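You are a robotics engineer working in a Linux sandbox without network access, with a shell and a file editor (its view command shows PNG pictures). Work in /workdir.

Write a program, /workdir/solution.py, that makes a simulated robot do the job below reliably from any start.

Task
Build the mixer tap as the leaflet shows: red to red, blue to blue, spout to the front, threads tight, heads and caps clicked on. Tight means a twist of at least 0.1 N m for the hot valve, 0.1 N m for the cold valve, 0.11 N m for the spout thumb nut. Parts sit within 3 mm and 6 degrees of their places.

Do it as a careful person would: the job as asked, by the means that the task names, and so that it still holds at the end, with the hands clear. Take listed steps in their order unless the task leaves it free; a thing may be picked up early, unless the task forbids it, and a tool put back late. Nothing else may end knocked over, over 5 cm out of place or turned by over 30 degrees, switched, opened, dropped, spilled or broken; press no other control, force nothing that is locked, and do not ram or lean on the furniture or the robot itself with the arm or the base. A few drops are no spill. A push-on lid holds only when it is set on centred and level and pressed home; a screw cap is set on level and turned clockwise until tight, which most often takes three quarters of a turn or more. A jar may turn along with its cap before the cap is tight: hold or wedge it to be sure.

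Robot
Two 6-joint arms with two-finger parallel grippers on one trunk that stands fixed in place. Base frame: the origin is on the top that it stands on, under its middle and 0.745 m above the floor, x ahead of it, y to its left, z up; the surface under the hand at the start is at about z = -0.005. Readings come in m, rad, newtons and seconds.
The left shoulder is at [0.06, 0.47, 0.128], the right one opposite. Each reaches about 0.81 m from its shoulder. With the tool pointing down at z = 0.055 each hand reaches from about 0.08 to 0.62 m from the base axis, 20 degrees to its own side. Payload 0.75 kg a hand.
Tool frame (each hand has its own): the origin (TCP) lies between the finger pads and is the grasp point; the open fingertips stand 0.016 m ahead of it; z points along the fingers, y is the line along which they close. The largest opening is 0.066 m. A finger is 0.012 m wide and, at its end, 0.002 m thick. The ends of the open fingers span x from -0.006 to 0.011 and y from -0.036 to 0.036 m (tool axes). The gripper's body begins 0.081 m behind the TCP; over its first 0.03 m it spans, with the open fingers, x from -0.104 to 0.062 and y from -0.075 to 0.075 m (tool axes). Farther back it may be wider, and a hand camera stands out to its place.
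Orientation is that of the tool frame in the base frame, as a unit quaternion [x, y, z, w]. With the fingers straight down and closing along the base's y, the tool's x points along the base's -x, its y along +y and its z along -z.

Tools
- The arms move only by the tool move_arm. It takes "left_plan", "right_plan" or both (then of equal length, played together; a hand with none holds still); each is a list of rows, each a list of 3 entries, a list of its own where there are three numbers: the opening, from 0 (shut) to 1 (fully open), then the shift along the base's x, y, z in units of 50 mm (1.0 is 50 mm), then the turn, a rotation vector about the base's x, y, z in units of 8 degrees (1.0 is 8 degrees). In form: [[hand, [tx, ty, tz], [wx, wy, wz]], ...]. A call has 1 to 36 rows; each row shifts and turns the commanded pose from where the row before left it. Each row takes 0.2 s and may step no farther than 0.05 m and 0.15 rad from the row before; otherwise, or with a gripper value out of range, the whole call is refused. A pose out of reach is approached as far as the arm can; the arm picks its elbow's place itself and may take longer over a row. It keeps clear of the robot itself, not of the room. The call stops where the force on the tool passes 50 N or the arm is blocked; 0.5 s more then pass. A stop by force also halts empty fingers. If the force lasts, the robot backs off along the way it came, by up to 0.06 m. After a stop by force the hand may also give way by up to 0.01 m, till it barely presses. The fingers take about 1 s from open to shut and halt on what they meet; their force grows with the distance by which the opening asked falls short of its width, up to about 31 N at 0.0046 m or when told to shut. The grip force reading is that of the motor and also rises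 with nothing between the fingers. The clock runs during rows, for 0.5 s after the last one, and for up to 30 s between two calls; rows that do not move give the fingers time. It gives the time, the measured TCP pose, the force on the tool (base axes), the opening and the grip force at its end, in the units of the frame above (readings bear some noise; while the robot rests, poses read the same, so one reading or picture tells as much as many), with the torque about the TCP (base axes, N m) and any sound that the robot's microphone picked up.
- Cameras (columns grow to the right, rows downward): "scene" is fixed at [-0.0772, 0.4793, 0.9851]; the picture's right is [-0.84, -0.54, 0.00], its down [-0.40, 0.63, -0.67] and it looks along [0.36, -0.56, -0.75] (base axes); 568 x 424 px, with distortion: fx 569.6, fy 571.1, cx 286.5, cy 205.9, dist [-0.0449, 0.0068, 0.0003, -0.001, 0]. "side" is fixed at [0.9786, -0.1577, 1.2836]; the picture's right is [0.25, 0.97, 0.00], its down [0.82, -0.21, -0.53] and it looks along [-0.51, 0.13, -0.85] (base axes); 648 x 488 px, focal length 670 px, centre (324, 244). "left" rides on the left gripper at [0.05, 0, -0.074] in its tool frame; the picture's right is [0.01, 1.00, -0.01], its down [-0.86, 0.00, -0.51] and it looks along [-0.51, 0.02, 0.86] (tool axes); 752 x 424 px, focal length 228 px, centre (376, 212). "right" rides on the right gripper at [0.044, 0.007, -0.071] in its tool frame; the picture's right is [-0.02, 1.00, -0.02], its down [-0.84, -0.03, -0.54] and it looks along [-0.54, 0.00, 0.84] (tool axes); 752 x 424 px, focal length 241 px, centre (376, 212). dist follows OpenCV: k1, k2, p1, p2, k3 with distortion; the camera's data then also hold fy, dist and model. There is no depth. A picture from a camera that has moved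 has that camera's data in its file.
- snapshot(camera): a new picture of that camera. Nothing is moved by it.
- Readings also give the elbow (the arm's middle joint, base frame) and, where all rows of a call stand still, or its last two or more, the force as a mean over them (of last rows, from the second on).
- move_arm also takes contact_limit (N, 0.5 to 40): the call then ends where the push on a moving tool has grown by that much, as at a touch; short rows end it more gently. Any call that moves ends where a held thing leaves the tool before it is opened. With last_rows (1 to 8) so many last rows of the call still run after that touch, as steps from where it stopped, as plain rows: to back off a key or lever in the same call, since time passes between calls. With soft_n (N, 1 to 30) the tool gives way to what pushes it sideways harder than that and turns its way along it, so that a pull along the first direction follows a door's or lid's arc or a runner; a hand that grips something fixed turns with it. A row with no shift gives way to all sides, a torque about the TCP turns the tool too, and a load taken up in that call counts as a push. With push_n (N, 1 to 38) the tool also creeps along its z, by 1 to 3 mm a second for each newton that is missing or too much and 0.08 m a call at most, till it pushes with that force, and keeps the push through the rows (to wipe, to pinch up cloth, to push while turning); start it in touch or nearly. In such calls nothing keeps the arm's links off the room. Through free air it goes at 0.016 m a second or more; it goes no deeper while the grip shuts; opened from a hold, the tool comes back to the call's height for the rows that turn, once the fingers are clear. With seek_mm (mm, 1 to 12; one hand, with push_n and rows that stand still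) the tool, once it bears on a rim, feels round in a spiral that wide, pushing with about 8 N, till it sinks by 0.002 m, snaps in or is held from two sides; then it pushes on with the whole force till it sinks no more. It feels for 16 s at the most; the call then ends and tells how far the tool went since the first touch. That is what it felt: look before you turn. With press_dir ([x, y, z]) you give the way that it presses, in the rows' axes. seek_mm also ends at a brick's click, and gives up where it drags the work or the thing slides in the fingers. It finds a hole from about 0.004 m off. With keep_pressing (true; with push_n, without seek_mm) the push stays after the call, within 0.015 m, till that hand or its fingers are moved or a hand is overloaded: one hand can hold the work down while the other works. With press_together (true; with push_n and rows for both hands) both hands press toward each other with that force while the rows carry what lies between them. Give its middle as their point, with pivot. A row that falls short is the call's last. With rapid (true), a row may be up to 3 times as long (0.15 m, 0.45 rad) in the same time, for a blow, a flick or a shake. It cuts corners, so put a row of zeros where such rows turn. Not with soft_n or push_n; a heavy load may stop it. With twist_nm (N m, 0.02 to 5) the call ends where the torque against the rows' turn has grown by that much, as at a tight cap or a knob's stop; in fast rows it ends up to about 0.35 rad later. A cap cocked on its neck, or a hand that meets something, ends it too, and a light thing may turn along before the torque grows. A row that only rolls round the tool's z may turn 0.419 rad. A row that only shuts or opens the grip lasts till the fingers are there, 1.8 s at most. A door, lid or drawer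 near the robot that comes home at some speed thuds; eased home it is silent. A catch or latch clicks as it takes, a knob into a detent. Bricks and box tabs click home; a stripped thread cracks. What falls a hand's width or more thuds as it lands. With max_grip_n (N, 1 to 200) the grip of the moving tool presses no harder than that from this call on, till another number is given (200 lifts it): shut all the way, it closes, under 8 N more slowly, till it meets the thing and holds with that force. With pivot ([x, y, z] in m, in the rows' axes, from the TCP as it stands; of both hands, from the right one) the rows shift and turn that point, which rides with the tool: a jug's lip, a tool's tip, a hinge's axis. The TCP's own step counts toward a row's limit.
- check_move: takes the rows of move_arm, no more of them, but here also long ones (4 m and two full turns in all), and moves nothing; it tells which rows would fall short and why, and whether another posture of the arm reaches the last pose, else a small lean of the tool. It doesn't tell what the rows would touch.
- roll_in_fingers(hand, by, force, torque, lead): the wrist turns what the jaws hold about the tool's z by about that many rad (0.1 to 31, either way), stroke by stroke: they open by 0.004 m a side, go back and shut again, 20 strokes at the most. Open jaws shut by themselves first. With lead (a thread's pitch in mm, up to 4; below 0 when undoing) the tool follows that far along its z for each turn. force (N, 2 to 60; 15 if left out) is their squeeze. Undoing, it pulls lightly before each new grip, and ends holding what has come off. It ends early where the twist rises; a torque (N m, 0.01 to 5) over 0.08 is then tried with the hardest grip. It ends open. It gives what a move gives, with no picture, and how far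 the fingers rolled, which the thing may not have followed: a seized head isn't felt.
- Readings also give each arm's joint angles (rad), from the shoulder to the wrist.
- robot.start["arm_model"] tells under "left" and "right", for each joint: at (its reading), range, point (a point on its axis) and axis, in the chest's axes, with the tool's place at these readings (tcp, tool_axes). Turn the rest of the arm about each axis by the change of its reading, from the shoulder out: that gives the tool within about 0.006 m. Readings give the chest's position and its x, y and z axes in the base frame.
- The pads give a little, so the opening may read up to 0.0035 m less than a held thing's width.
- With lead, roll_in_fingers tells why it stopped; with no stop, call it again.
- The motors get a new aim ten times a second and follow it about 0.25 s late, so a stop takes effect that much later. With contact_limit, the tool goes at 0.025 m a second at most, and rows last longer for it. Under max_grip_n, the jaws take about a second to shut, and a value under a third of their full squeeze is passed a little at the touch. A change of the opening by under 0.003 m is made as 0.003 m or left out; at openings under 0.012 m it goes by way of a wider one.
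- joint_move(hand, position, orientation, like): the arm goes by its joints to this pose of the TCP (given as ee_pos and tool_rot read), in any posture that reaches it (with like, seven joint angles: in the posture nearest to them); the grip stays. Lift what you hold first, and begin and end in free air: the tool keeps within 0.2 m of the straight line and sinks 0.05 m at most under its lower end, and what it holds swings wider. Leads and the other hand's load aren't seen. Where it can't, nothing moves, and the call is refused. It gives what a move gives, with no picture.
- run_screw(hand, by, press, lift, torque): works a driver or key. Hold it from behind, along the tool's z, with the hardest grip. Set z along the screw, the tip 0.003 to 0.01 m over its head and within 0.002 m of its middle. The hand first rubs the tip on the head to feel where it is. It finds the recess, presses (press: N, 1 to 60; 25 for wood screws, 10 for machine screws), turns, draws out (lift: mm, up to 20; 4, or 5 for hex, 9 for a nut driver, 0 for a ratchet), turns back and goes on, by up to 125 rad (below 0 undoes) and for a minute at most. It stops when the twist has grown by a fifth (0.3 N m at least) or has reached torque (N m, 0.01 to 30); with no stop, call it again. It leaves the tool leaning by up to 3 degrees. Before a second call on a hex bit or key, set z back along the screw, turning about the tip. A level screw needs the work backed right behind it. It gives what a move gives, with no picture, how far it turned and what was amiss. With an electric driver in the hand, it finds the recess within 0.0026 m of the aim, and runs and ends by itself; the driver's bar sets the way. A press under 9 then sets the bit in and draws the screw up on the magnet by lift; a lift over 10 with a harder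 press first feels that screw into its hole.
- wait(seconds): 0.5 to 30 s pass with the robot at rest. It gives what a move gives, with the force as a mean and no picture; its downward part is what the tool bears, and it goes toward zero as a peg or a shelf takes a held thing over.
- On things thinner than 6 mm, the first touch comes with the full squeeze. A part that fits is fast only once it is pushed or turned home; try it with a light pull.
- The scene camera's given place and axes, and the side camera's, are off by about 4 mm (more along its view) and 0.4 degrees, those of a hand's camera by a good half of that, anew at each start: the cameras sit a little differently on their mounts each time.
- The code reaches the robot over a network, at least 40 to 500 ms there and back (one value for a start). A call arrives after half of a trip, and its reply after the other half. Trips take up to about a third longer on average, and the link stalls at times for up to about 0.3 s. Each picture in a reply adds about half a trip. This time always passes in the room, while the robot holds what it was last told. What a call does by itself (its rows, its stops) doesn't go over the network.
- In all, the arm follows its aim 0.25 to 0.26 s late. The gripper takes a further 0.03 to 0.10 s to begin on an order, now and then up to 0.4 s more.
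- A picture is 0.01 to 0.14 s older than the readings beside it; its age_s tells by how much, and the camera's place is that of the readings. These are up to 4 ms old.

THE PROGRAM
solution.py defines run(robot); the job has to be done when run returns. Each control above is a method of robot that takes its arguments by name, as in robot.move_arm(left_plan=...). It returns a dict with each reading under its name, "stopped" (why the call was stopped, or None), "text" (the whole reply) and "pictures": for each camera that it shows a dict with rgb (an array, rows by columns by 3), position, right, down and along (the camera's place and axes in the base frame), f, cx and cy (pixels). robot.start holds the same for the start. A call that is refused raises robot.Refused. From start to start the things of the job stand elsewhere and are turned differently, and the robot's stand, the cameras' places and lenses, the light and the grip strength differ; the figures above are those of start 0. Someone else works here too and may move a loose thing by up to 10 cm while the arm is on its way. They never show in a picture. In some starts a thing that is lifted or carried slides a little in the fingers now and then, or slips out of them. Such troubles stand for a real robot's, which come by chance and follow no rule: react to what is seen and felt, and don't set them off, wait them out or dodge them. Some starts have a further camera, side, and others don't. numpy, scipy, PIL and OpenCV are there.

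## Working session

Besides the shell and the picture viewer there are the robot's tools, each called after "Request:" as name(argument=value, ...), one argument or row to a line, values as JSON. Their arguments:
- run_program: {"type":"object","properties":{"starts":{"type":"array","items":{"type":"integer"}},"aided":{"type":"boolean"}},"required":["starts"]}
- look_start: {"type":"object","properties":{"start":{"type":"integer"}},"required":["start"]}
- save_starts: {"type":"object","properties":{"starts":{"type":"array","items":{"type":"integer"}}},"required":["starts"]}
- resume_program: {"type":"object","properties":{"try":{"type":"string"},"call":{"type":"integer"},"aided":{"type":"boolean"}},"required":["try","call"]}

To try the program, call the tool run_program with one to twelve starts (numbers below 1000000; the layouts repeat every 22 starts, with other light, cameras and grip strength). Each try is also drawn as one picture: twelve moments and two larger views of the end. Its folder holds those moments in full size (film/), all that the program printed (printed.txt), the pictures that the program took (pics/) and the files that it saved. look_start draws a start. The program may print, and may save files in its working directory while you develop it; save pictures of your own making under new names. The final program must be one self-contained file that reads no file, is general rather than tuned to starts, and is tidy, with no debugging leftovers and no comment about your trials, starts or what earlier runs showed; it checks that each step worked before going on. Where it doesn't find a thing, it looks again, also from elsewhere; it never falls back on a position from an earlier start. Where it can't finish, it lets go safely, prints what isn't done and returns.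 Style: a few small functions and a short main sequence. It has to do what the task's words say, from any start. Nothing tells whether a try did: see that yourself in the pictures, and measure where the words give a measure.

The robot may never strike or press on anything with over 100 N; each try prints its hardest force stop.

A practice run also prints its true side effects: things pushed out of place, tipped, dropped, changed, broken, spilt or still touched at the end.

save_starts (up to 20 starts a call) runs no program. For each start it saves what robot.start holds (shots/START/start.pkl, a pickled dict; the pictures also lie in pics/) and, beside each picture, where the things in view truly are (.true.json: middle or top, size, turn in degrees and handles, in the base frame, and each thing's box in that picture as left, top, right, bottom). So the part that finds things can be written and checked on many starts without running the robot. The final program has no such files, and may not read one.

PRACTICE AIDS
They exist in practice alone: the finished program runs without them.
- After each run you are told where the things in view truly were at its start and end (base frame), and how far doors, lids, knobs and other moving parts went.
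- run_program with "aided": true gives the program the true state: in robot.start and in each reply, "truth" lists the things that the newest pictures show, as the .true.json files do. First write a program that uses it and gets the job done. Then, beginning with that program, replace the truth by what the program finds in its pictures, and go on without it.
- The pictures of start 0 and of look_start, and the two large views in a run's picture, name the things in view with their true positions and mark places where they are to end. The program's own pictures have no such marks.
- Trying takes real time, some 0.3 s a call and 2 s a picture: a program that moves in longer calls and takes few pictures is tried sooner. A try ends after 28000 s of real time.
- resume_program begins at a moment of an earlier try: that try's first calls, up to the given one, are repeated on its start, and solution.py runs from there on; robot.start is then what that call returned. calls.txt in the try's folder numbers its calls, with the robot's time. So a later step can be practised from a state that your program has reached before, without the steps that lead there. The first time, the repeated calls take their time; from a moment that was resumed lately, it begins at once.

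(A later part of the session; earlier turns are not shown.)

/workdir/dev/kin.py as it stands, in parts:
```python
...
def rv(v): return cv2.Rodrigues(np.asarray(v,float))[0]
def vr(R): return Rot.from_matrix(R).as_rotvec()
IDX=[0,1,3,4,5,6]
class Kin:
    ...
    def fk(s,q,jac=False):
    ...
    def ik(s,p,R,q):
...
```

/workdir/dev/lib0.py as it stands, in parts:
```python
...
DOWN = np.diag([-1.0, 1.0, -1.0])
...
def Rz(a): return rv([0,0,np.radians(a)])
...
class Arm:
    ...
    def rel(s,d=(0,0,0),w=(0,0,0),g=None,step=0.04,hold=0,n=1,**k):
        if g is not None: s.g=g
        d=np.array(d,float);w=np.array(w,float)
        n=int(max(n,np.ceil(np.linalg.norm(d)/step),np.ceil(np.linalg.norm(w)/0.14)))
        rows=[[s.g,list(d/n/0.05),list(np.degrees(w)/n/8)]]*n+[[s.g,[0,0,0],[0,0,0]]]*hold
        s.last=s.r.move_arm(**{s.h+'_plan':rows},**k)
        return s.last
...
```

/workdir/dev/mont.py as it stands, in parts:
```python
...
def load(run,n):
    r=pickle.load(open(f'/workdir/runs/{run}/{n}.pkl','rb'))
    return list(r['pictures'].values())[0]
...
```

View /workdir/v/a.png

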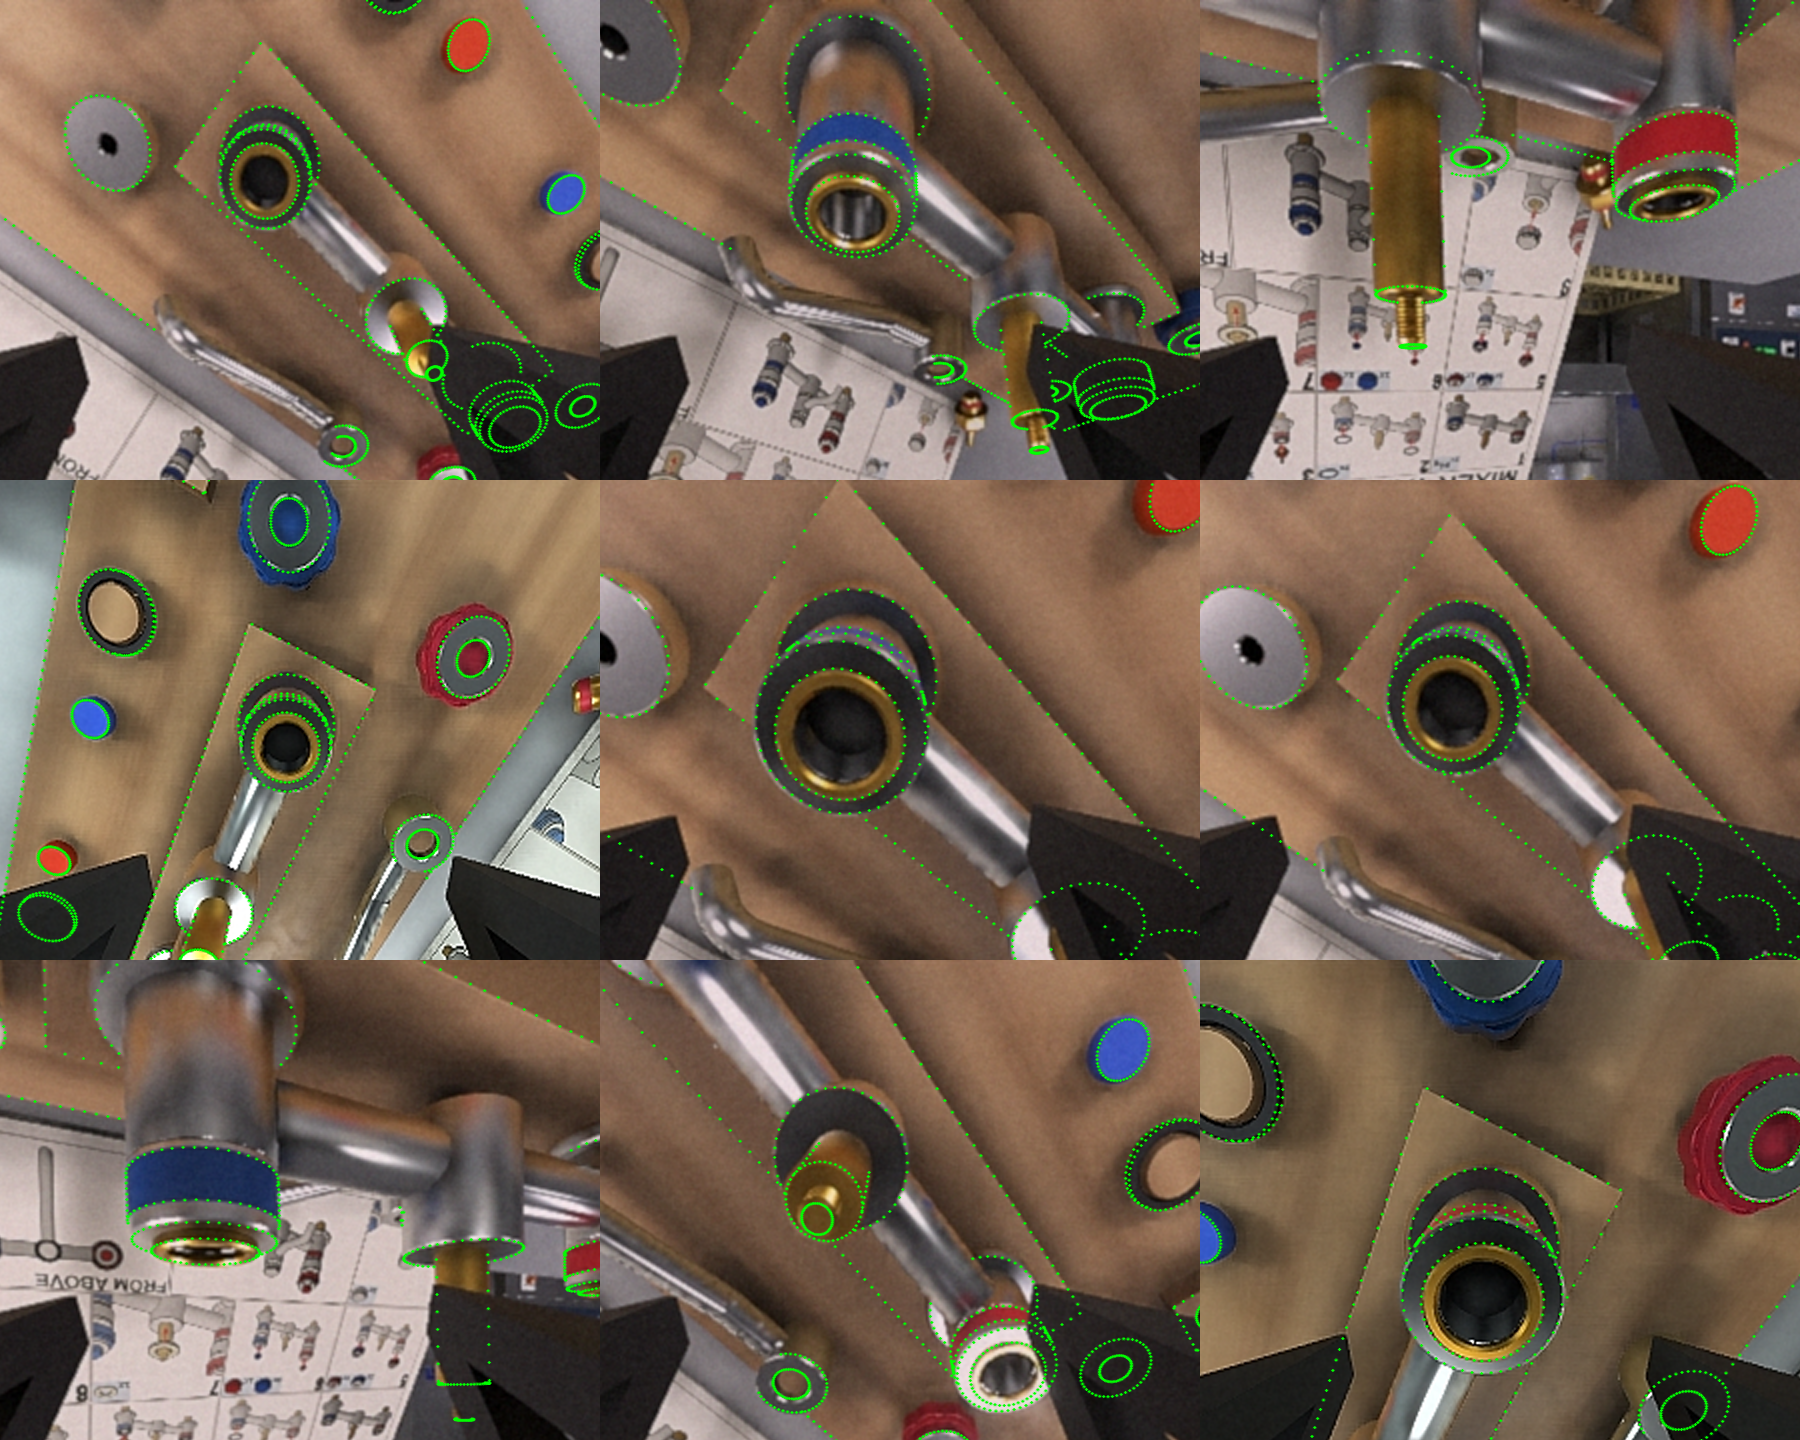

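```bash
cd /workdir/dev; cat > k1.py <<'E'
from kin import *
import pickle,sys
np.set_printoptions(precision=3,suppress=True,linewidth=200)
st,log=pickle.load(open('../runs/004_start0/log.pkl','rb'))
K=Kin(st,'right')
E=[];T=[]
for tag,qc,l in log:
    q=np.array(l['right_joint angles'])[IDX]
    p,R,J=K.fk(q,True)
    E.append(q-qc);T.append(J.T@np.r_[l['right_wrist_force'],l['right_ft_torque']])
E=np.array(E);T=np.array(T)
for j in range(6):
    k,b=np.polyfit(E[:,j],T[:,j],1)
    print(j,'k',k.round(1),'zero at',(-b/k*1e3).round(1),'res',np.std(T[:,j]-k*E[:,j]-b).round(3),T[:,j].min(),T[:,j].max())
for i in range(22):
  st=pickle.load(open(f'../shots/{i}/start.pkl','rb'))
  if i<3:
   for h in ('left','right'):
    K=Kin(st,h);p,R,J=K.fk(np.zeros(6),True);print(p,R.ravel());print(J.T.ravel())
  o=[]
  for h in ('left','right'):
    c=st['pictures'][h];R=Rot.from_quat(st[h+'_tool_rot']).as_matrix()
    o+=[R.T@(c['position']-st[h+'_ee_pos']),R.T@c['along'],R.T@c['right']]
  print(i,*o)
E
python3 k1.py
```

```text
0 k 32.1 zero at -3.7 res 0.204 -0.5601729624709259 0.707324480715247
1 k 63.2 zero at -2.9 res 0.907 -1.2868166172323745 1.9574088710787392
2 k 208.7 zero at 11.4 res 0.939 -2.934529575811565 3.226039991586208
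3 k 27.6 zero at 8.0 res 0.15 -0.30835273842962396 0.3907166724656114
4 k 130.6 zero at -3.1 res 0.966 -1.995173980698588 1.831812111699136
5 k 13.5 zero at -3.4 res 0.055 -0.11773206310397596 0.11640371665399064
[0.119 0.47  0.928] [ 1.     0.001 -0.001 -0.001  1.    -0.     0.001  0.     1.   ]
[ 0.    -0.059  0.     0.     0.    -1.     0.8    0.    -0.059 -0.     1.     0.     0.5    0.     0.    -0.     1.    -0.     0.     0.     0.     0.     0.    -1.     0.2    0.     0.    -0.
  1.     0.     0.     0.     0.     0.    -0.    -1.   ]
[ 0.12  -0.47   0.928] [ 1.    -0.001 -0.001  0.001  1.    -0.     0.001  0.     1.   ]
[-0.    0.06  0.    0.    0.    1.    0.8   0.   -0.06 -0.    1.    0.    0.5   0.    0.   -0.    1.    0.   -0.   -0.    0.    0.    0.    1.    0.2   0.    0.   -0.    1.   -0.   -0.   -0.    0.
  0.    0.    1.  ]
0 [ 0.05  -0.    -0.073] [-0.507  0.016  0.862] [ 0.012  1.    -0.011] [ 0.044  0.008 -0.071] [-0.537  0.002  0.844] [-0.023  1.    -0.018]
[0.119 0.47  0.928] [ 1.     0.001 -0.001 -0.001  1.    -0.     0.001  0.     1.   ]
[ 0.    -0.059  0.     0.     0.    -1.     0.8    0.    -0.059 -0.     1.     0.     0.5    0.     0.    -0.     1.     0.     0.     0.     0.     0.    -0.    -1.     0.2    0.     0.    -0.
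  1.    -0.     0.     0.     0.     0.    -0.    -1.   ]
[ 0.119 -0.47   0.928] [ 1.    -0.001 -0.001  0.001  1.     0.     0.001 -0.     1.   ]
[ 0.     0.059 -0.     0.     0.     1.     0.8    0.    -0.059 -0.     1.     0.     0.5    0.     0.    -0.     1.     0.     0.    -0.     0.     0.     0.     1.     0.2   -0.     0.     0.
  1.     0.     0.    -0.     0.    -0.    -0.     1.   ]
1 [ 0.049 -0.007 -0.075] [-0.528 -0.017  0.849] [-0.045  0.999 -0.009] [ 0.053  0.009 -0.072] [-0.605 -0.077  0.793] [-0.05   0.997  0.06 ]
[0.119 0.47  0.928] [ 1.     0.001 -0.001 -0.001  1.    -0.     0.001  0.     1.   ]
[-0.    -0.059 -0.     0.     0.    -1.     0.8    0.    -0.059 -0.     1.     0.     0.5    0.     0.    -0.     1.     0.     0.     0.     0.     0.     0.    -1.     0.2    0.     0.    -0.
  1.     0.     0.     0.     0.    -0.     0.    -1.   ]
[ 0.12  -0.47   0.928] [ 1.    -0.001 -0.001  0.001  1.    -0.     0.001  0.     1.   ]
[-0.    0.06  0.    0.    0.    1.    0.8  -0.   -0.06  0.    1.    0.    0.5  -0.    0.    0.    1.    0.    0.   -0.   -0.    0.    0.    1.    0.2  -0.   -0.    0.    1.   -0.   -0.   -0.    0.
  0.   -0.    1.  ]
2 [ 0.053  0.002 -0.073] [-0.625  0.105  0.773] [ 0.123  0.992 -0.035] [ 0.051  0.001 -0.072] [-0.63  -0.089  0.772] [-0.043  0.996  0.08 ]
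3 [ 0.05  -0.001 -0.075] [-0.553  0.028  0.832] [0.077 0.997 0.018] [ 0.055  0.005 -0.073] [-0.565 -0.012  0.825] [-0.131  0.988 -0.076]
4 [ 0.049 -0.008 -0.072] [-0.517  0.037  0.855] [0.142 0.989 0.044] [ 0.054  0.009 -0.075] [-0.551  0.029  0.834] [-0.078  0.993 -0.086]
5 [ 0.049 -0.004 -0.069] [-0.63  -0.02   0.776] [0.004 1.    0.028] [ 0.051 -0.001 -0.071] [-0.625  0.015  0.781] [ 0.018  1.    -0.005]
6 [ 0.047 -0.008 -0.073] [-0.595  0.068  0.801] [ 0.089  0.996 -0.019] [ 0.051  0.002 -0.071] [-0.506 -0.03   0.862] [-0.145  0.988 -0.051]
7 [ 0.051  0.003 -0.074] [-0.583  0.103  0.806] [0.184 0.983 0.007] [ 0.045  0.005 -0.07 ] [-0.562 -0.027  0.827] [-0.038  0.999  0.008]
8 [ 0.055  0.002 -0.075] [-0.608  0.011  0.794] [0.075 0.996 0.044] [ 0.052  0.004 -0.074] [-0.531 -0.086  0.843] [-0.129  0.991  0.02 ]
9 [ 0.047 -0.006 -0.069] [-0.525  0.092  0.846] [ 0.074  0.995 -0.063] [ 0.052  0.001 -0.072] [-0.558 -0.05   0.828] [-0.052  0.998  0.024]
10 [ 0.051 -0.002 -0.074] [-0.579  0.089  0.811] [ 0.017  0.995 -0.097] [ 0.054  0.01  -0.074] [-0.63  -0.067  0.774] [-0.13   0.991 -0.021]
11 [ 0.052  0.002 -0.075] [-0.546 -0.003  0.838] [-0.013  1.    -0.005] [ 0.054 -0.    -0.075] [-0.51   0.005  0.86 ] [-0.027  0.999 -0.022]
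12 [ 0.047 -0.006 -0.069] [-0.55   0.001  0.835] [-0.028  0.999 -0.02 ] [ 0.049  0.003 -0.072] [-0.552 -0.005  0.834] [-0.106  0.992 -0.065]
13 [ 0.055 -0.002 -0.074] [-0.578  0.06   0.814] [0.149 0.988 0.033] [ 0.054  0.    -0.073] [-0.502 -0.036  0.864] [-0.114  0.993 -0.025]
14 [ 0.053 -0.008 -0.073] [-0.595 -0.029  0.803] [-0.005  0.999  0.032] [ 0.047  0.001 -0.074] [-0.619  0.008  0.785] [0.029 1.    0.013]
15 [ 0.047 -0.004 -0.074] [-0.557  0.014  0.831] [0.033 0.999 0.005] [ 0.051  0.009 -0.073] [-0.554 -0.054  0.831] [0.011 0.997 0.072]
16 [ 0.044 -0.001 -0.069] [-0.636 -0.024  0.771] [-0.007  1.     0.026] [ 0.048  0.003 -0.073] [-0.592 -0.044  0.805] [-0.065  0.998  0.007]
17 [ 0.049 -0.008 -0.072] [-0.628  0.036  0.778] [ 0.013  0.999 -0.035] [ 0.051  0.009 -0.072] [-0.504 -0.086  0.859] [-0.134  0.991  0.021]
18 [ 0.05  -0.004 -0.069] [-0.535  0.083  0.841] [ 0.108  0.994 -0.03 ] [ 0.049  0.009 -0.075] [-0.535 -0.037  0.844] [-0.104  0.994 -0.023]
19 [ 0.049  0.003 -0.069] [-0.639  0.03   0.769] [0.132 0.989 0.071] [ 0.051  0.004 -0.07 ] [-0.634 -0.101  0.767] [-0.156  0.988  0.002]
20 [ 0.053 -0.003 -0.071] [-0.595  0.044  0.802] [0.081 0.997 0.005] [ 0.046  0.008 -0.072] [-0.572 -0.057  0.818] [-0.1    0.995 -0.   ]
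21 [ 0.049  0.003 -0.073] [-0.578  0.06   0.814] [ 0.088  0.996 -0.011] [ 0.05   0.003 -0.072] [-0.597  0.02   0.802] [-0.023  0.999 -0.043]
```

```bash
cd /workdir/dev; cat > k1.py <<'E'
from kin import *
import pickle,sys
np.set_printoptions(precision=3,suppress=True,linewidth=200)
st,log=pickle.load(open('../runs/004_start0/log.pkl','rb'))
K=Kin(st,'right')
E=[];W=[]
for tag,qc,l in log:
    q=np.array(l['right_joint angles'])[IDX]
    p,R,J=K.fk(q,True)
    Z=rv([0,0,-q[0]])
    E.append(q-qc);W.append(np.r_[Z@l['right_wrist_force'],Z@l['right_ft_torque']])
    if tag=='all':print((E[-1]*1e3).round(),W[-1].round(2))
E=np.array(E)*1e3;W=np.array(W)
A=np.c_[E,np.ones(len(E))];M=np.linalg.lstsq(A,W,rcond=None)[0]
print(M.T);print((W-A@M).std(0))
print(np.vstack([Z@J[:3],Z@J[3:]]))
print(np.array([l['left_wrist_force']+l['left_ft_torque'] for _,_,l in log]).std(0))
E
python3 k1.py
```

```text
[-8. -9. 17.  5. -7. -4.] [-6.24  0.1  -2.7  -0.05 -0.06  0.08]
[-8. -4. 13.  8. -1. -6.] [-8.04 -0.22 -2.6  -0.05 -0.08  0.07]
[-7. -6.  9.  7. -5. -5.] [-3.07 -0.21  0.5  -0.03 -0.12  0.06]
[-11. -10.   5.   8.  -5.  -7.] [ 0.22 -0.73  3.   -0.08 -0.11  0.09]
[-8. -7.  3.  6. -2. -8.] [ 0.85 -0.72  1.8  -0.05 -0.11 -0.01]
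[ -5. -11.   7.   4.  -6.  -5.] [ 1.91 -0.77  3.4  -0.05  0.03  0.08]
[ -7. -10.   7.   5.  -7.  -7.] [ 1.46 -1.65  2.8   0.01 -0.08  0.1 ]
[ -8. -11.   6.   6.  -7.  -9.] [ 0.66 -0.5   2.9  -0.04 -0.08  0.06]
[-2. -5. 10.  5.  0. -3.] [-2.37 -0.23  0.9   0.01  0.06  0.  ]
[ 0. -1. 14. 11.  2. -1.] [-2.92  0.61 -1.5   0.05  0.13 -0.1 ]
[ 1.  3. 18. 10. -4. -1.] [ 1.91 -0.14 -0.5   0.06  0.14 -0.11]
[ 1.  7. 20. 10.  0.  0.] [-3.35  1.28 -4.5   0.07  0.08 -0.12]
[ 2. 11. 21.  7. -1.  2.] [-1.36  0.57 -4.3   0.07  0.1  -0.1 ]
[-3. 13. 21. 11. -3. -2.] [ 0.08  0.06 -5.   -0.   -0.09 -0.09]
[ 1. 17. 15. 10.  1.  2.] [-0.57  0.69 -4.9   0.09 -0.11 -0.09]
[-2. 14. 17.  9. -3. -1.] [ 1.84  1.55 -1.3   0.08  0.09 -0.07]
[ 2. 11. 21.  6. -3.  3.] [ 1.34  0.74 -4.    0.07  0.11 -0.04]
[-3. 15. 18. 10. -1. -2.] [-0.68  0.34 -5.   -0.01 -0.02 -0.08]
[ 1. 18. 15. 10.  3.  2.] [-0.67  0.48 -4.3   0.06 -0.07 -0.08]
[ 2. 13. 19.  7. -1.  2.] [ 1.    0.07 -2.8   0.08  0.07 -0.07]
[-11.  -3.   7.   9.  -7. -10.] [ 3.96 -1.08  2.8  -0.07 -0.04  0.09]
[[ 0.144  0.365 -0.449 -0.198 -0.584 -0.04   5.341]
 [ 0.105  0.006 -0.005  0.073  0.012 -0.011 -0.173]
 [ 0.026 -0.037 -0.326 -0.121 -0.189 -0.015  3.99 ]
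 [ 0.007  0.     0.002  0.014 -0.002 -0.002 -0.117]
 [ 0.002 -0.     0.003 -0.01   0.004  0.005  0.082]
 [ 0.    -0.     0.001 -0.01  -0.001 -0.014  0.026]]
[1.722 0.444 0.884 0.036 0.067 0.048]
[[-0.007  0.066 -0.219  0.    -0.2    0.   ]
 [ 0.41   0.    -0.     0.199  0.    -0.   ]
 [ 0.    -0.41  -0.298  0.007  0.001 -0.   ]
 [ 0.    -0.    -0.     0.998  0.002 -0.007]
 [ 0.     1.     1.     0.     0.999  0.033]
 [ 1.     0.    -0.    -0.063  0.033 -0.999]]
[0.422 0.551 0.471 0.022 0.023 0.018]
```

```bash
cd /workdir; cat > dev/e2.py <<'E'
def run(robot):
    a=Arm(robot,'right');K=Kin(robot.start,'right')
    log=[]
    cp,cR=K.fk(K.at);qc=K.at.copy()
    def cmd(q,tag,n=1,hold=0):
        nonlocal cp,cR,qc
        p,R=K.fk(q)
        a.rel(p-cp,vr(R@cR.T),n=n,hold=hold);cp,cR,qc=p,R,q.copy()
        qm=np.array(a.last['right_joint angles'])[IDX]
        log.append((tag,q.copy(),{k:v for k,v in a.last.items() if k!='pictures'}))
        Z=rv([0,0,-q0[0]])
        print(tag,a.last['time_s'],'c',((q-q0)*1e3).round(0).astype(int),'q',((qm-q0)*1e3).round(0).astype(int),'p',(Z@(a.p-K.fk(q0)[0])*1e3).round(1),(Z@a.last['right_wrist_force']).round(1),(Z@a.last['right_ft_torque']).round(2))
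    q0=K.ik(np.array([0.32,-0.16,0.16]),Rz(50)@DOWN,K.at)
    cmd(q0,'go',hold=3)
    for i in range(6):
        cmd(q0-0.06,'  away');cmd(q0,'rep',hold=2)
    for i in range(4):
        cmd(q0-0.06,'  away');cmd(q0,'repslow',n=12,hold=2)
    for j in (4,3,1):
        for d in range(2,22,2): cmd(q0+np.eye(6)[j]*d*1e-3,'j%d'%j,hold=2)
        cmd(q0-0.06,'  away');cmd(q0,'rep',hold=2)
    for i in range(8): cmd(q0+(i%2)*1e-4,'tiny',hold=2)
    pickle.dump((robot.start,log),open('log.pkl','wb'))
E
cat dev/lib0.py dev/kin.py dev/e2.py > solution.py
```

```text
(no output)
```

Request:
run_program(
  starts=[0],
  aided=true,
)

```text
start 0: the program ran to its end; ended at 105 s after 65 calls; force stops 0; side effects: none; picture: runs/006_start0/film.png
truly, at the start (base frame, m): valve seal middle [0.202, 0.02, 0.017], turned 78.0 degrees; valve shroud middle [0.384, -0.225, 0.018], turned 87.0 degrees; valve seal middle [0.224, -0.183, 0.017], turned 91.0 degrees; valve shroud middle [0.298, -0.272, 0.018], turned 48.0 degrees; spout bearing middle [0.292, -0.343, 0.018], turned -91.0 degrees; swivel spout middle [0.417, -0.065, 0.038], turned 6.0 degrees; hot valve middle [0.467, 0.142, 0.017], turned 30.0 degrees; hot tap head middle [0.372, 0.099, 0.024], turned -82.0 degrees; hot index cap middle [0.216, -0.134, 0.015], turned 103.0 degrees; cold valve middle [0.448, -0.409, 0.008], turned -82.0 degrees; cold tap head middle [0.262, 0.097, 0.024], turned 21.0 degrees; cold index cap middle [0.208, -0.036, 0.015], turned 125.0 degrees; spout thumb nut middle [0.436, -0.337, 0.016], turned 59.0 degrees; mixer body middle [0.315, -0.071, 0.084], turned -84.0 degrees; mixer tap board middle [0.315, -0.071, 0.018], turned -84.0 degrees
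truly, at the end (base frame, m): valve seal middle [0.202, 0.02, 0.017], turned 78.0 degrees; valve shroud middle [0.384, -0.225, 0.018], turned 87.0 degrees; valve seal middle [0.224, -0.183, 0.017], turned 91.0 degrees; valve shroud middle [0.298, -0.272, 0.018], turned 48.0 degrees; spout bearing middle [0.292, -0.343, 0.018], turned -91.0 degrees; swivel spout middle [0.417, -0.065, 0.038], turned 6.0 degrees; hot valve middle [0.467, 0.142, 0.017], turned 30.0 degrees; hot tap head middle [0.372, 0.099, 0.024], turned -82.0 degrees; hot index cap middle [0.216, -0.134, 0.015], turned 103.0 degrees; cold valve middle [0.448, -0.409, 0.008], turned -82.0 degrees; cold tap head middle [0.262, 0.097, 0.024], turned 21.0 degrees; cold index cap middle [0.208, -0.036, 0.015], turned 125.0 degrees; spout thumb nut middle [0.436, -0.337, 0.016], turned 59.0 degrees; mixer body middle [0.315, -0.071, 0.084], turned -84.0 degrees; mixer tap board middle [0.315, -0.071, 0.018], turned -84.0 degrees; mixer tap leaflet middle [0.587, -0.045, 0.128], turned -85.0 degrees
-0.   1.2] [-0.03 -0.08  0.07]
  away 73.7 c [-60 -60 -60 -60 -60 -60] q [-68 -46 -35 -40 -61 -71] p [ 16.8 -36.7  30.4] [-0.2  0.5 -3.9] [ 0.1   0.06 -0.11]
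rep 75.4 c [0 0 0 0 0 0] q [-11  -6   6   5   0 -16] p [-1.7 -3.8  0.9] [ 0.6 -0.9  3.5] [-0.1   0.01  0.09]
j1 76.8 c [0 2 0 0 0 0] q [-11  -4   7   5   0 -16] p [-1.8 -3.6  0.1] [ 0.6 -0.9  3.3] [-0.05  0.12  0.08]
j1 78.3 c [0 4 0 0 0 0] q [-11  -4  11   5  -3 -16] p [-2.1 -3.7 -1. ] [ 1.2 -0.7  3.5] [-0.05  0.09  0.09]
j1 79.8 c [0 6 0 0 0 0] q [-11  -4  12   5  -7 -16] p [-2.1 -3.6 -1.8] [ 1.  -0.9  3. ] [-0.08  0.08  0.11]
j1 81.3 c [0 8 0 0 0 0] q [-11   1  12  10  -3 -16] p [-2.8 -2.3 -4.1] [-1.9 -0.3  1.4] [-0.08 -0.06  0.04]
j1 82.8 c [ 0 10  0  0  0  0] q [-11   1  12  10  -3 -16] p [-2.8 -2.3 -4.3] [-1.2 -0.5  1.6] [-0.07 -0.04  0.02]
j1 84.2 c [ 0 12  0  0  0  0] q [-11   5  12   9  -3 -15] p [-2.7 -2.2 -5.6] [-1.5 -0.2  0.4] [ 0.06 -0.08  0.06]
j1 85.7 c [ 0 14  0  0  0  0] q [-11   5  12   9  -3 -15] p [-2.6 -2.2 -5.8] [-0.8 -0.8  1.8] [ 0.07 -0.04  0.07]
j1 87.2 c [ 0 16  0  0  0  0] q [-11   6  12   9  -5 -15] p [-2.4 -2.1 -6. ] [ 0.4 -0.8  3. ] [0.09 0.05 0.07]
j1 88.6 c [ 0 18  0  0  0  0] q [-11   6  16   9  -9 -15] p [-2.3 -2.2 -7.3] [ 1.7 -0.6  4. ] [0.06 0.05 0.05]
j1 90.1 c [ 0 20  0  0  0  0] q [-11  15  16   9   2 -15] p [ -3.9  -2.2 -10.2] [-4.4 -1.2 -0.6] [-0.01 -0.11  0.06]
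  away 91.4 c [-60 -60 -60 -60 -60 -60] q [-70 -46 -36 -42 -56 -71] p [ 16.4 -37.4  31.2] [-0.4 -1.  -4.3] [ 0.08  0.13 -0.06]
rep 93.0 c [0 0 0 0 0 0] q [-13  -9  14   7  -9 -18] p [-2.  -3.4 -0.1] [ 1.1 -0.9  2.9] [-0.08 -0.08  0.06]
tiny 94.5 c [0 0 0 0 0 0] q [-13  -9  14   9  -9 -18] p [-2.  -3.4 -0.1] [ 0.7 -1.4  3.6] [-0.07 -0.07  0.06]
tiny 96.0 c [0 0 0 0 0 0] q [-13  -9  16   9  -9 -16] p [-2.4 -3.3 -0.6] [ 2.6 -0.9  2.3] [-0.06 -0.09  0.05]
tiny 97.4 c [0 0 0 0 0 0] q [-13  -9  16   9  -7 -16] p [-3.1 -3.4 -0.8] [ 0.5 -0.5  2.3] [-0.07 -0.09  0.05]
tiny 98.9 c [0 0 0 0 0 0] q [-13  -9  16   9  -7 -16] p [-3.1 -3.4 -0.8] [-0.  -0.1  1.7] [-0.04 -0.08  0.03]
tiny 100.4 c [0 0 0 0 0 0] q [-13  -9  16   9  -7 -16] p [-3.1 -3.4 -0.8] [ 0.2 -0.5  1.5] [-0.05 -0.09  0.1 ]
tiny 101.9 c [0 0 0 0 0 0] q [-13  -9  16   9  -7 -16] p [-3.1 -3.4 -0.8] [-0.  -1.3  2.4] [-0.05 -0.09  0.09]
tiny 103.3 c [0 0 0 0 0 0] q [-13  -9  16   9  -7 -16] p [-3.1 -3.4 -0.8] [-0.5 -0.4  1.9] [-0.04 -0.1   0.1 ]
tiny 104.8 c [0 0 0 0 0 0] q [-13  -9  16   9  -7 -16] p [-3.1 -3.4 -0.8] [ 0.3 -0.7  1.4] [-0.08 -0.11  0.09]
```

```bash
cd /workdir; grep -v away runs/006_start0/printed.txt | head -34
```

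```text
go 2.7 c [0 0 0 0 0 0] q [-9 -6 18 10  0  1] p [-5.3 -1.3 -3.1] [-8.9 -0.8 -2. ] [-0.03  0.13 -0.02]
rep 5.7 c [0 0 0 0 0 0] q [ -7  -6   0   3   2 -13] p [-0.8 -1.8  2.1] [ 1.4 -1.2  2.9] [-0.08 -0.08  0.12]
rep 8.6 c [0 0 0 0 0 0] q [-7 -6  4  5 -3 -8] p [-0.6 -1.8  1.4] [1.2 0.2 2.2] [-0.06 -0.12  0.08]
rep 11.5 c [0 0 0 0 0 0] q [ -9  -8   4   9  -3 -13] p [-0.6 -1.7  2. ] [ 1.1 -0.2  3.2] [-0.03 -0.03  0.06]
rep 14.4 c [0 0 0 0 0 0] q [ -9  -9   7  10  -9 -13] p [-0.6 -1.5  1.3] [ 0.9 -1.2  2.8] [-0.08 -0.03  0.08]
rep 17.4 c [0 0 0 0 0 0] q [ -7  -9   7  10  -5 -13] p [-0.6 -0.9  1.9] [ 2.2 -1.3  2.7] [-0.06 -0.07  0.08]
rep 20.3 c [0 0 0 0 0 0] q [ -9 -11  12   7 -10 -11] p [-1.6 -2.5  1.5] [ 0.  -0.5  3. ] [-0.08 -0.06  0.12]
repslow 25.3 c [0 0 0 0 0 0] q [ -9  -8   6   3  -5 -13] p [-0.8 -2.6  1.4] [0.2 0.3 3.5] [-0.09 -0.02  0.09]
repslow 30.2 c [0 0 0 0 0 0] q [-13  -6   7  10  -5 -18] p [-1.1 -2.5  1. ] [ 1.9 -0.4  2.6] [-0.07  0.03  0.04]
repslow 35.1 c [0 0 0 0 0 0] q [-14  -8   7   9  -7 -18] p [-0.7 -3.6  1.6] [ 2.5 -0.9  3.1] [-0.09 -0.08  0.1 ]
repslow 40.1 c [0 0 0 0 0 0] q [-13  -8   6   9   0 -18] p [-1.8 -3.2  1.1] [-0.6 -0.9  1.7] [ 0.01 -0.09  0.06]
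j4 41.6 c [0 0 0 0 2 0] q [-13  -8   6   9   0 -18] p [-1.8 -3.1  1.1] [ 0.4 -0.7  2.1] [-0.04 -0.03  0.08]
j4 43.0 c [0 0 0 0 4 0] q [-11  -8   9   9   0 -18] p [-2.6 -3.   0.3] [ 2.3 -0.8  2.4] [-0.04  0.05  0.12]
j4 44.5 c [0 0 0 0 6 0] q [-11  -8  12   9  -2 -18] p [-3.2 -3.  -1. ] [ 3.2 -0.7  2.6] [0.04 0.09 0.03]
j4 46.0 c [0 0 0 0 8 0] q [-11  -8  12   9  -2 -18] p [-3.2 -3.  -1. ] [ 2.6 -0.8  4. ] [-0.01  0.03  0.05]
j4 47.4 c [ 0  0  0  0 10  0] q [-11  -8  12  10   4 -16] p [-4.2 -2.5 -0.9] [ 0.9 -1.4  1.6] [-0.05 -0.08  0.07]
j4 48.9 c [ 0  0  0  0 12  0] q [-11  -8  12   9   7 -16] p [-5.  -2.6 -0.8] [-1.1 -0.8  1.3] [ 0.06 -0.08  0.1 ]
j4 50.4 c [ 0  0  0  0 14  0] q [-11  -8  12   9   7 -16] p [-5.  -2.6 -0.8] [-1.7 -0.4  1.6] [ 0.06 -0.1   0.05]
j4 51.8 c [ 0  0  0  0 16  0] q [-11  -8  14   9   7 -16] p [-5.  -2.6 -0.8] [ 3.  -0.3  1.5] [ 0.1  -0.02  0.08]
j4 53.3 c [ 0  0  0  0 18  0] q [-11  -8  12   9  12 -16] p [-5.9 -2.9 -0.7] [-0.5 -0.5  1.4] [ 0.06 -0.1   0.04]
j4 54.8 c [ 0  0  0  0 20  0] q [-11  -8  14   9  12 -16] p [-5.9 -2.5 -0.7] [ 3.5 -0.2  2.2] [ 0.09 -0.05  0.03]
rep 57.7 c [0 0 0 0 0 0] q [-13  -9  12   9  -7 -18] p [-2.  -3.1  0.1] [ 1.2 -1.   3. ] [-0.06 -0.05  0.08]
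j3 59.2 c [0 0 0 2 0 0] q [-13  -8  12   9  -5 -18] p [-2.1 -3.1 -0.3] [ 0.  -0.5  1.6] [-0.06 -0.09  0.09]
j3 60.7 c [0 0 0 4 0 0] q [-13  -8  12   9  -5 -18] p [-2.1 -3.1 -0.3] [ 0.3 -0.2  1.7] [-0.06 -0.09  0.11]
j3 62.1 c [0 0 0 6 0 0] q [-11  -8  12   9  -5 -16] p [-2.2 -2.4 -0.2] [ 0.8 -0.9  2.3] [-0.07 -0.02  0.11]
j3 63.6 c [0 0 0 8 0 0] q [ -9  -8  12  12  -3 -15] p [-2.2 -1.1 -0.4] [-0.3 -0.4  1.7] [-0.08 -0.05  0.03]
j3 65.1 c [ 0  0  0 10  0  0] q [ -9  -6  12  16  -3 -15] p [-2.2 -0.5 -0.8] [-1.1 -0.   2.1] [-0.09 -0.05  0.05]
j3 66.5 c [ 0  0  0 12  0  0] q [ -9  -6  12  19  -3 -15] p [-2.5  0.1 -0.8] [-1.6  0.4  1.2] [-0.02 -0.15 -0.02]
j3 68.0 c [ 0  0  0 14  0  0] q [ -9  -6  12  19  -3 -15] p [-2.5  0.1 -0.9] [-1.5  0.7  1. ] [-0.07 -0.02  0.02]
j3 69.5 c [ 0  0  0 16  0  0] q [ -9  -6  12  24  -2 -15] p [-3.   0.9 -1. ] [-2.6 -0.8  0. ] [-0.08 -0.11  0.  ]
j3 71.0 c [ 0  0  0 18  0  0] q [ -9  -6  12  24  -2 -15] p [-3.   0.9 -1. ] [-0.8  0.2  1.8] [-0.07 -0.07  0.04]
j3 72.4 c [ 0  0  0 20  0  0] q [ -9  -6  12  24  -2 -15] p [-3.   0.9 -1. ] [-0.4 -0.   1.2] [-0.03 -0.08  0.07]
rep 75.4 c [0 0 0 0 0 0] q [-11  -6   6   5   0 -16] p [-1.7 -3.8  0.9] [ 0.6 -0.9  3.5] [-0.1   0.01  0.09]
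j1 76.8 c [0 2 0 0 0 0] q [-11  -4   7   5   0 -16] p [-1.8 -3.6  0.1] [ 0.6 -0.9  3.3] [-0.05  0.12  0.08]
```

```bash
cd /workdir; cat > dev/e2.py <<'E'
def run(robot):
    a=Arm(robot,'right');K=Kin(robot.start,'right')
    log=[]
    def rep(tag,q):
        qm=np.array(a.last['right_joint angles'])[IDX]
        log.append((tag,q.copy(),{k:v for k,v in a.last.items() if k!='pictures'}))
        Z=rv([0,0,-q0[0]])
        print(tag,a.last['time_s'],'c',((q-q0)*1e3).round(0).astype(int),'q',((qm-q0)*1e3).round(0).astype(int),'p',(Z@(a.p-K.fk(q0)[0])*1e3).round(1),(Z@a.last['right_wrist_force']).round(1),(Z@a.last['right_ft_torque']).round(2))
    def cmd(q,tag):
        p,R=K.fk(q)
        a.last=robot.joint_move(hand='right',position=list(p),orientation=list(Rot.from_matrix(R).as_quat()),like=list(np.insert(q,2,0)))
        if tag: rep(tag,q)
    q0=K.ik(np.array([0.32,-0.16,0.16]),Rz(50)@DOWN,K.at)
    cmd(q0,'go');print(a.last['text'][-300:])
    print(robot.check_move(right_plan=[[1,[1,0,0],[0,1,0]]]))
    for i in range(6):
        cmd(q0-0.06,'');cmd(q0,'rep')
    for j in (4,1):
        for d in range(2,22,2): cmd(q0+np.eye(6)[j]*d*1e-3,'j%d'%j)
        cmd(q0-0.06,'');cmd(q0,'rep')
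    for i in range(4): cmd(q0+(i%2)*1e-4,'tiny')
    for i in range(5): a.rel(hold=3);rep('zero',q0)
    for i in range(8): a.rel([0,0,1e-5*(-1)**i],hold=3);rep('eps',q0)
    pickle.dump((robot.start,log),open('log.pkl','wb'))
E
cat dev/lib0.py dev/kin.py dev/e2.py > solution.py
```

```text
(no output)
```

Request:
run_program(
  starts=[0],
  aided=true,
)

```text
start 0: the program ran to its end; ended at 68 s after 55 calls; force stops 0; side effects: none; picture: runs/007_start0/film.png
truly, at the start (base frame, m): valve seal middle [0.202, 0.02, 0.017], turned 78.0 degrees; valve shroud middle [0.384, -0.225, 0.018], turned 87.0 degrees; valve seal middle [0.224, -0.183, 0.017], turned 91.0 degrees; valve shroud middle [0.298, -0.272, 0.018], turned 48.0 degrees; spout bearing middle [0.292, -0.343, 0.018], turned -91.0 degrees; swivel spout middle [0.417, -0.065, 0.038], turned 6.0 degrees; hot valve middle [0.467, 0.142, 0.017], turned 30.0 degrees; hot tap head middle [0.372, 0.099, 0.024], turned -82.0 degrees; hot index cap middle [0.216, -0.134, 0.015], turned 103.0 degrees; cold valve middle [0.448, -0.409, 0.008], turned -82.0 degrees; cold tap head middle [0.262, 0.097, 0.024], turned 21.0 degrees; cold index cap middle [0.208, -0.036, 0.015], turned 125.0 degrees; spout thumb nut middle [0.436, -0.337, 0.016], turned 59.0 degrees; mixer body middle [0.315, -0.071, 0.084], turned -84.0 degrees; mixer tap board middle [0.315, -0.071, 0.018], turned -84.0 degrees
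truly, at the end (base frame, m): valve seal middle [0.202, 0.02, 0.017], turned 78.0 degrees; valve shroud middle [0.384, -0.225, 0.018], turned 87.0 degrees; valve seal middle [0.224, -0.183, 0.017], turned 91.0 degrees; valve shroud middle [0.298, -0.272, 0.018], turned 48.0 degrees; spout bearing middle [0.292, -0.343, 0.018], turned -91.0 degrees; swivel spout middle [0.417, -0.065, 0.038], turned 6.0 degrees; hot valve middle [0.467, 0.142, 0.017], turned 30.0 degrees; hot tap head middle [0.372, 0.099, 0.024], turned -82.0 degrees; hot index cap middle [0.216, -0.134, 0.015], turned 103.0 degrees; cold valve middle [0.448, -0.409, 0.008], turned -82.0 degrees; cold tap head middle [0.262, 0.097, 0.024], turned 21.0 degrees; cold index cap middle [0.208, -0.036, 0.015], turned 125.0 degrees; spout thumb nut middle [0.436, -0.337, 0.016], turned 59.0 degrees; mixer body middle [0.315, -0.071, 0.084], turned -84.0 degrees; mixer tap board middle [0.315, -0.071, 0.018], turned -84.0 degrees; mixer tap leaflet middle [0.587, -0.045, 0.128], turned -85.0 degrees
 0.03]
j1 34.1 c [ 0 10  0  0  0  0] q [ 0 13  6  0 -3 -1] p [-0.6 -0.4 -7.3] [ 0.1 -0.2  3.3] [0.09 0.11 0.04]
j1 35.1 c [ 0 12  0  0  0  0] q [ 0 22  6  0  4 -1] p [ -1.7  -0.4 -10.5] [-4.8 -0.1  0.1] [-0.01 -0.08  0.04]
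j1 36.2 c [ 0 14  0  0  0  0] q [ 0 22  6  0  4 -1] p [ -1.8  -0.3 -10.5] [-1.8 -0.2  1.1] [-0.01  0.06  0.03]
j1 37.3 c [ 0 16  0  0  0  0] q [ 0 22  6  0  2 -1] p [ -1.4  -0.3 -10.5] [-1.4 -0.4  2. ] [-0.02  0.1   0.04]
j1 38.3 c [ 0 18  0  0  0  0] q [ 0 24  6  0  0 -1] p [ -1.1  -0.3 -11.1] [-0.4  0.5  2.8] [-0.02  0.07 -0.01]
j1 39.4 c [ 0 20  0  0  0  0] q [ 0 24  6  0  0 -1] p [ -1.   -0.3 -11.1] [-0.6  0.   2.4] [-0.    0.11 -0.02]
rep 41.7 c [0 0 0 0 0 0] q [ 0  5  2 -5 -7 -6] p [ 1.2 -1.2 -1.9] [ 1.2 -1.3  2.1] [-0.06 -0.09  0.1 ]
tiny 42.8 c [0 0 0 0 0 0] q [ 0  5  4  0 -5 -6] p [ 0.1 -0.4 -2.8] [0.  0.1 2.1] [-0.06 -0.1   0.06]
tiny 43.9 c [0 0 0 0 0 0] q [ 0  5  4  0 -5 -6] p [ 0.1 -0.4 -2.8] [ 2.  -0.4  3.6] [-0.07 -0.12  0.04]
tiny 44.9 c [0 0 0 0 0 0] q [ 0  5  4  0 -5 -6] p [ 0.1 -0.4 -2.8] [0.9 0.3 3.2] [-0.07 -0.11  0.03]
tiny 46.0 c [0 0 0 0 0 0] q [ 0  5  4  0 -5 -6] p [ 0.1 -0.4 -2.8] [0.9 0.1 3.4] [-0.05 -0.09  0.05]
zero 47.6 c [0 0 0 0 0 0] q [ 0  5  4  0 -5 -6] p [ 0.1 -0.4 -2.8] [ 1.1 -0.4  2.9] [-0.06 -0.09  0.04]
zero 49.3 c [0 0 0 0 0 0] q [ 0  5  4  0 -5 -6] p [ 0.1 -0.4 -2.8] [1.1 0.  3.4] [-0.06 -0.09  0.03]
zero 51.0 c [0 0 0 0 0 0] q [ 0  5  4  0 -5 -6] p [ 0.1 -0.4 -2.8] [2.3 0.  2.7] [-0.04 -0.07  0.03]
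zero 52.6 c [0 0 0 0 0 0] q [ 0  5  4  0 -5 -6] p [ 0.1 -0.4 -2.8] [ 1.7 -0.3  2.5] [-0.06 -0.09  0.08]
zero 54.3 c [0 0 0 0 0 0] q [ 0  5  4  0 -5 -6] p [ 0.1 -0.4 -2.8] [1.7 1.1 3. ] [-0.09 -0.08  0.03]
eps 56.0 c [0 0 0 0 0 0] q [ 0  5  4  0 -5 -6] p [ 0.1 -0.4 -2.8] [ 0.2 -1.   2.3] [-0.07 -0.09  0.04]
eps 57.6 c [0 0 0 0 0 0] q [ 0  5  4  0 -5 -6] p [ 0.1 -0.4 -2.8] [0.9 0.1 2.3] [-0.05 -0.12  0.03]
eps 59.3 c [0 0 0 0 0 0] q [ 0  5  4  0 -5 -6] p [ 0.1 -0.4 -2.8] [ 1.3 -1.3  2.8] [-0.07 -0.12  0.05]
eps 61.0 c [0 0 0 0 0 0] q [ 0  5  4  0 -5 -6] p [ 0.1 -0.4 -2.8] [ 1.2 -0.6  3.2] [-0.06 -0.1   0.05]
eps 62.6 c [0 0 0 0 0 0] q [ 0  5  4  0 -5 -6] p [ 0.1 -0.4 -2.9] [ 0.6 -0.   3.3] [-0.07 -0.12  0.03]
eps 64.3 c [0 0 0 0 0 0] q [ 0  5  4  0 -5 -6] p [ 0.1 -0.4 -2.9] [1.4 0.4 3. ] [-0.07 -0.09  0.06]
eps 66.0 c [0 0 0 0 0 0] q [ 0  5  4  0 -5 -6] p [ 0.1 -0.4 -2.9] [2.  0.6 3.1] [-0.04 -0.08  0.08]
eps 67.7 c [0 0 0 0 0 0] q [ 0  5  4  0 -5 -6] p [ 0.1 -0.4 -2.9] [1.2 0.5 3.9] [-0.09 -0.13  0.03]
```

```bash
cd /workdir; grep -v away runs/007_start0/printed.txt | head -32 | cut -c1-400
```

```text
go 1.6 c [0 0 0 0 0 0] q [-4  6 -1  0  9  6] p [-1.  -1.3 -2.2] [ 1.3 -1.   3.6] [ 0.05  0.06 -0.08]
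1.6, 0.4, 3.6]
right_ft_torque: [-0.01, 0.08, -0.08]
right_opening: 0.066
right_gripper_force: 0.0
right_joint angles: [0.869, 0.176, 0.0, 1.58, 0.0, 1.4, 0.005]
right_elbow: [0.132, -0.385, 0.413]
chest position: [-0.0001, -0.0, 0.128]
chest axes: [[1.0, 0.0, 0.0], [0.0, 1.0, 0.0], [0.0, 0.0, 1.0]]
{'stopped': None, 'text': 'every row is in reach', 'every row is in reach': '', 'truth': [{'name': 'valve seal', 'centre': [0.202, 0.02, 0.017], 'size': [0.039, 0.039, 0.004], 'yaw': 78.0, 'tilt': 0, 'foot_top_z': [0.015, 0.019]}, {'name': 'valve shroud', 'centre': [0.384, -0.225, 0.018], 'size': [0.044, 0.044, 0.023], 'yaw': 87.0, 'tilt': 0, 'foot_top_z': [0.007, 0.03]}, {'name': 'valve seal', 'c
rep 4.3 c [0 0 0 0 0 0] q [-4  6 -1 -2 -2 -6] p [ 0.6 -1.8 -1.8] [ 1.  -0.6  2.3] [-0.09 -0.03  0.11]
rep 6.6 c [0 0 0 0 0 0] q [-2  5  0 -3 -2 -8] p [ 0.3 -1.7 -2.2] [1.5 0.5 2.5] [-0.08 -0.06  0.05]
rep 8.9 c [0 0 0 0 0 0] q [ 0  3  4 -3 -7 -2] p [ 0.5 -1.2 -2. ] [ 0.5 -0.3  2.6] [-0.01 -0.08  0.1 ]
rep 11.1 c [0 0 0 0 0 0] q [ 0  5  2 -7 -3  1] p [ 0.5 -1.1 -2.1] [0.2 0.1 3.2] [-0.05 -0.11  0.1 ]
rep 13.4 c [0 0 0 0 0 0] q [-2  6  0 -3  0 -4] p [ 0.5 -1.5 -2. ] [0.9 0.3 2.8] [-0.07 -0.02  0.08]
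rep 15.7 c [0 0 0 0 0 0] q [-2  3  6 -5 -9 -4] p [ 0.6 -1.8 -2.4] [ 1.3 -0.1  3.2] [-0.06 -0.09  0.09]
j4 16.8 c [0 0 0 0 2 0] q [-2  5  6 -2 -2 -2] p [-0.9 -0.9 -3.5] [-0.7 -0.6  2.4] [-0.07 -0.12  0.14]
j4 17.8 c [0 0 0 0 4 0] q [-2  5  6 -2 -2 -2] p [-1.1 -0.9 -3.5] [0.4 0.2 3.2] [-0.05 -0.13  0.1 ]
j4 18.9 c [0 0 0 0 6 0] q [-2 10  6 -2  9 -2] p [-2.9 -1.  -5.2] [-3.3  0.1  0.8] [-0.02 -0.11  0.05]
j4 20.0 c [0 0 0 0 8 0] q [-2 10  6 -2  9 -2] p [-2.9 -1.  -5.2] [-3.3  0.2 -0.2] [-0.   -0.11  0.06]
j4 21.0 c [ 0  0  0  0 10  0] q [-2 10  6 -2  9 -2] p [-2.8 -1.  -5.2] [-0.6  0.8  2.2] [0.01 0.02 0.02]
j4 22.1 c [ 0  0  0  0 12  0] q [-2 10  6 -2  9 -2] p [-2.9 -1.  -5.3] [ 3.6 -0.6  3.8] [-0.01  0.11  0.04]
j4 23.2 c [ 0  0  0  0 14  0] q [-2 10  6 -2  9 -2] p [-2.9 -1.  -5.3] [4.5 0.2 3.1] [-0.01  0.11  0.01]
j4 24.3 c [ 0  0  0  0 16  0] q [-2 10  6 -2 12 -2] p [-3.9 -1.  -5.2] [ 0.2 -1.4  1.3] [ 0.06 -0.09  0.08]
j4 25.3 c [ 0  0  0  0 18  0] q [-2 10  6 -2 14 -2] p [-3.9 -1.  -5.2] [ 3.1 -1.1  1.8] [ 0.01 -0.04  0.03]
j4 26.4 c [ 0  0  0  0 20  0] q [-2 10  6 -2 14 -2] p [-3.9 -1.  -5.2] [ 2.3 -0.1  2. ] [ 0.07 -0.04  0.05]
rep 28.7 c [0 0 0 0 0 0] q [ 0  5  0 -5 -3 -1] p [ 0.7 -1.3 -1.7] [ 1.4 -0.1  3. ] [-0.1  -0.06  0.09]
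j1 29.8 c [0 2 0 0 0 0] q [ 0  8  2  0  0 -1] p [-0.4 -0.1 -3.4] [2.2 0.5 3.5] [-0.08  0.01 -0.03]
j1 30.9 c [0 4 0 0 0 0] q [ 0 10  2  0  0 -1] p [-0.2  0.1 -3.9] [1.3 0.5 2.9] [-0.04  0.08 -0.03]
j1 31.9 c [0 6 0 0 0 0] q [ 0 10  6  0 -3 -1] p [-0.7 -0.2 -5.8] [-1.9 -0.5  1.8] [ 0.03 -0.12  0.01]
j1 33.0 c [0 8 0 0 0 0] q [ 0 12  6  0 -3 -1] p [-0.7 -0.3 -6.3] [-0.6 -0.   2.8] [0.05 0.05 0.03]
j1 34.1 c [ 0 10  0  0  0  0] q [ 0 13  6  0 -3 -1] p [-0.6 -0.4 -7.3] [ 0.1 -0.2  3.3] [0.09 0.11 0.04]
```

```bash
cd /workdir; cat > dev/e2.py <<'E'
def run(robot):
    a=Arm(robot,'right');K=Kin(robot.start,'right')
    log=[];f=open('o.txt','w')
    def rep(tag,q):
        qm=np.array(a.last['right_joint angles'])[IDX]
        log.append((tag,q.copy(),{k:v for k,v in a.last.items() if k!='pictures'}))
        Z=rv([0,0,-q0[0]])
        print(tag,'c',((q-q0)*1e3).round(0).astype(int),'q',((qm-q0)*1e3).round(0).astype(int),'p',(Z@(a.p-K.fk(q0)[0])*1e3).round(1),(Z@a.last['right_wrist_force']).round(1),(Z@a.last['right_ft_torque']).round(2),file=f,flush=True)
    cur=[None]
    def jm(q):
        p,R=K.fk(q);cur[0]=q
        a.last=robot.joint_move(hand='right',position=list(p),orientation=list(Rot.from_matrix(R).as_quat()),like=list(np.insert(q,2,0)))
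    def path(Q,tag):
        rows=[];p0,R0=K.fk(cur[0])
        for q in Q:
            p,R=K.fk(q);rows.append([1,list((p-p0)/.05),list(np.degrees(vr(R@R0.T))/8)]);p0,R0=p,R
        cur[0]=q;a.last=robot.move_arm(right_plan=rows);rep(tag,q)
    q0=K.ik(np.array([0.32,-0.16,0.16]),Rz(50)@DOWN,K.at);E=np.eye(6)
    for i in range(5):
        jm(q0-.06);path([q0-E[5]*.04,q0,q0,q0],'rep')
    for j in (4,1):
        for d in range(2,18,2): q=q0+E[j]*d*1e-3;path([q-E[5]*.04,q,q,q],'j%d'%j)
        for d in range(14,-16,-3 if j==1 else -2): 
            if j==1 or d>0: q=q0+E[j]*d*1e-3;path([q-E[5]*.04,q,q,q],'j%d'%j)
        jm(q0-.06);path([q0-E[5]*.04,q0,q0,q0],'rep')
    for i in range(6): path([q0-.06,q0-.06,q0-E[5]*.04,q0,q0,q0],'rep2')
E
cat dev/lib0.py dev/kin.py dev/e2.py > solution.py
```

```text
(no output)
```

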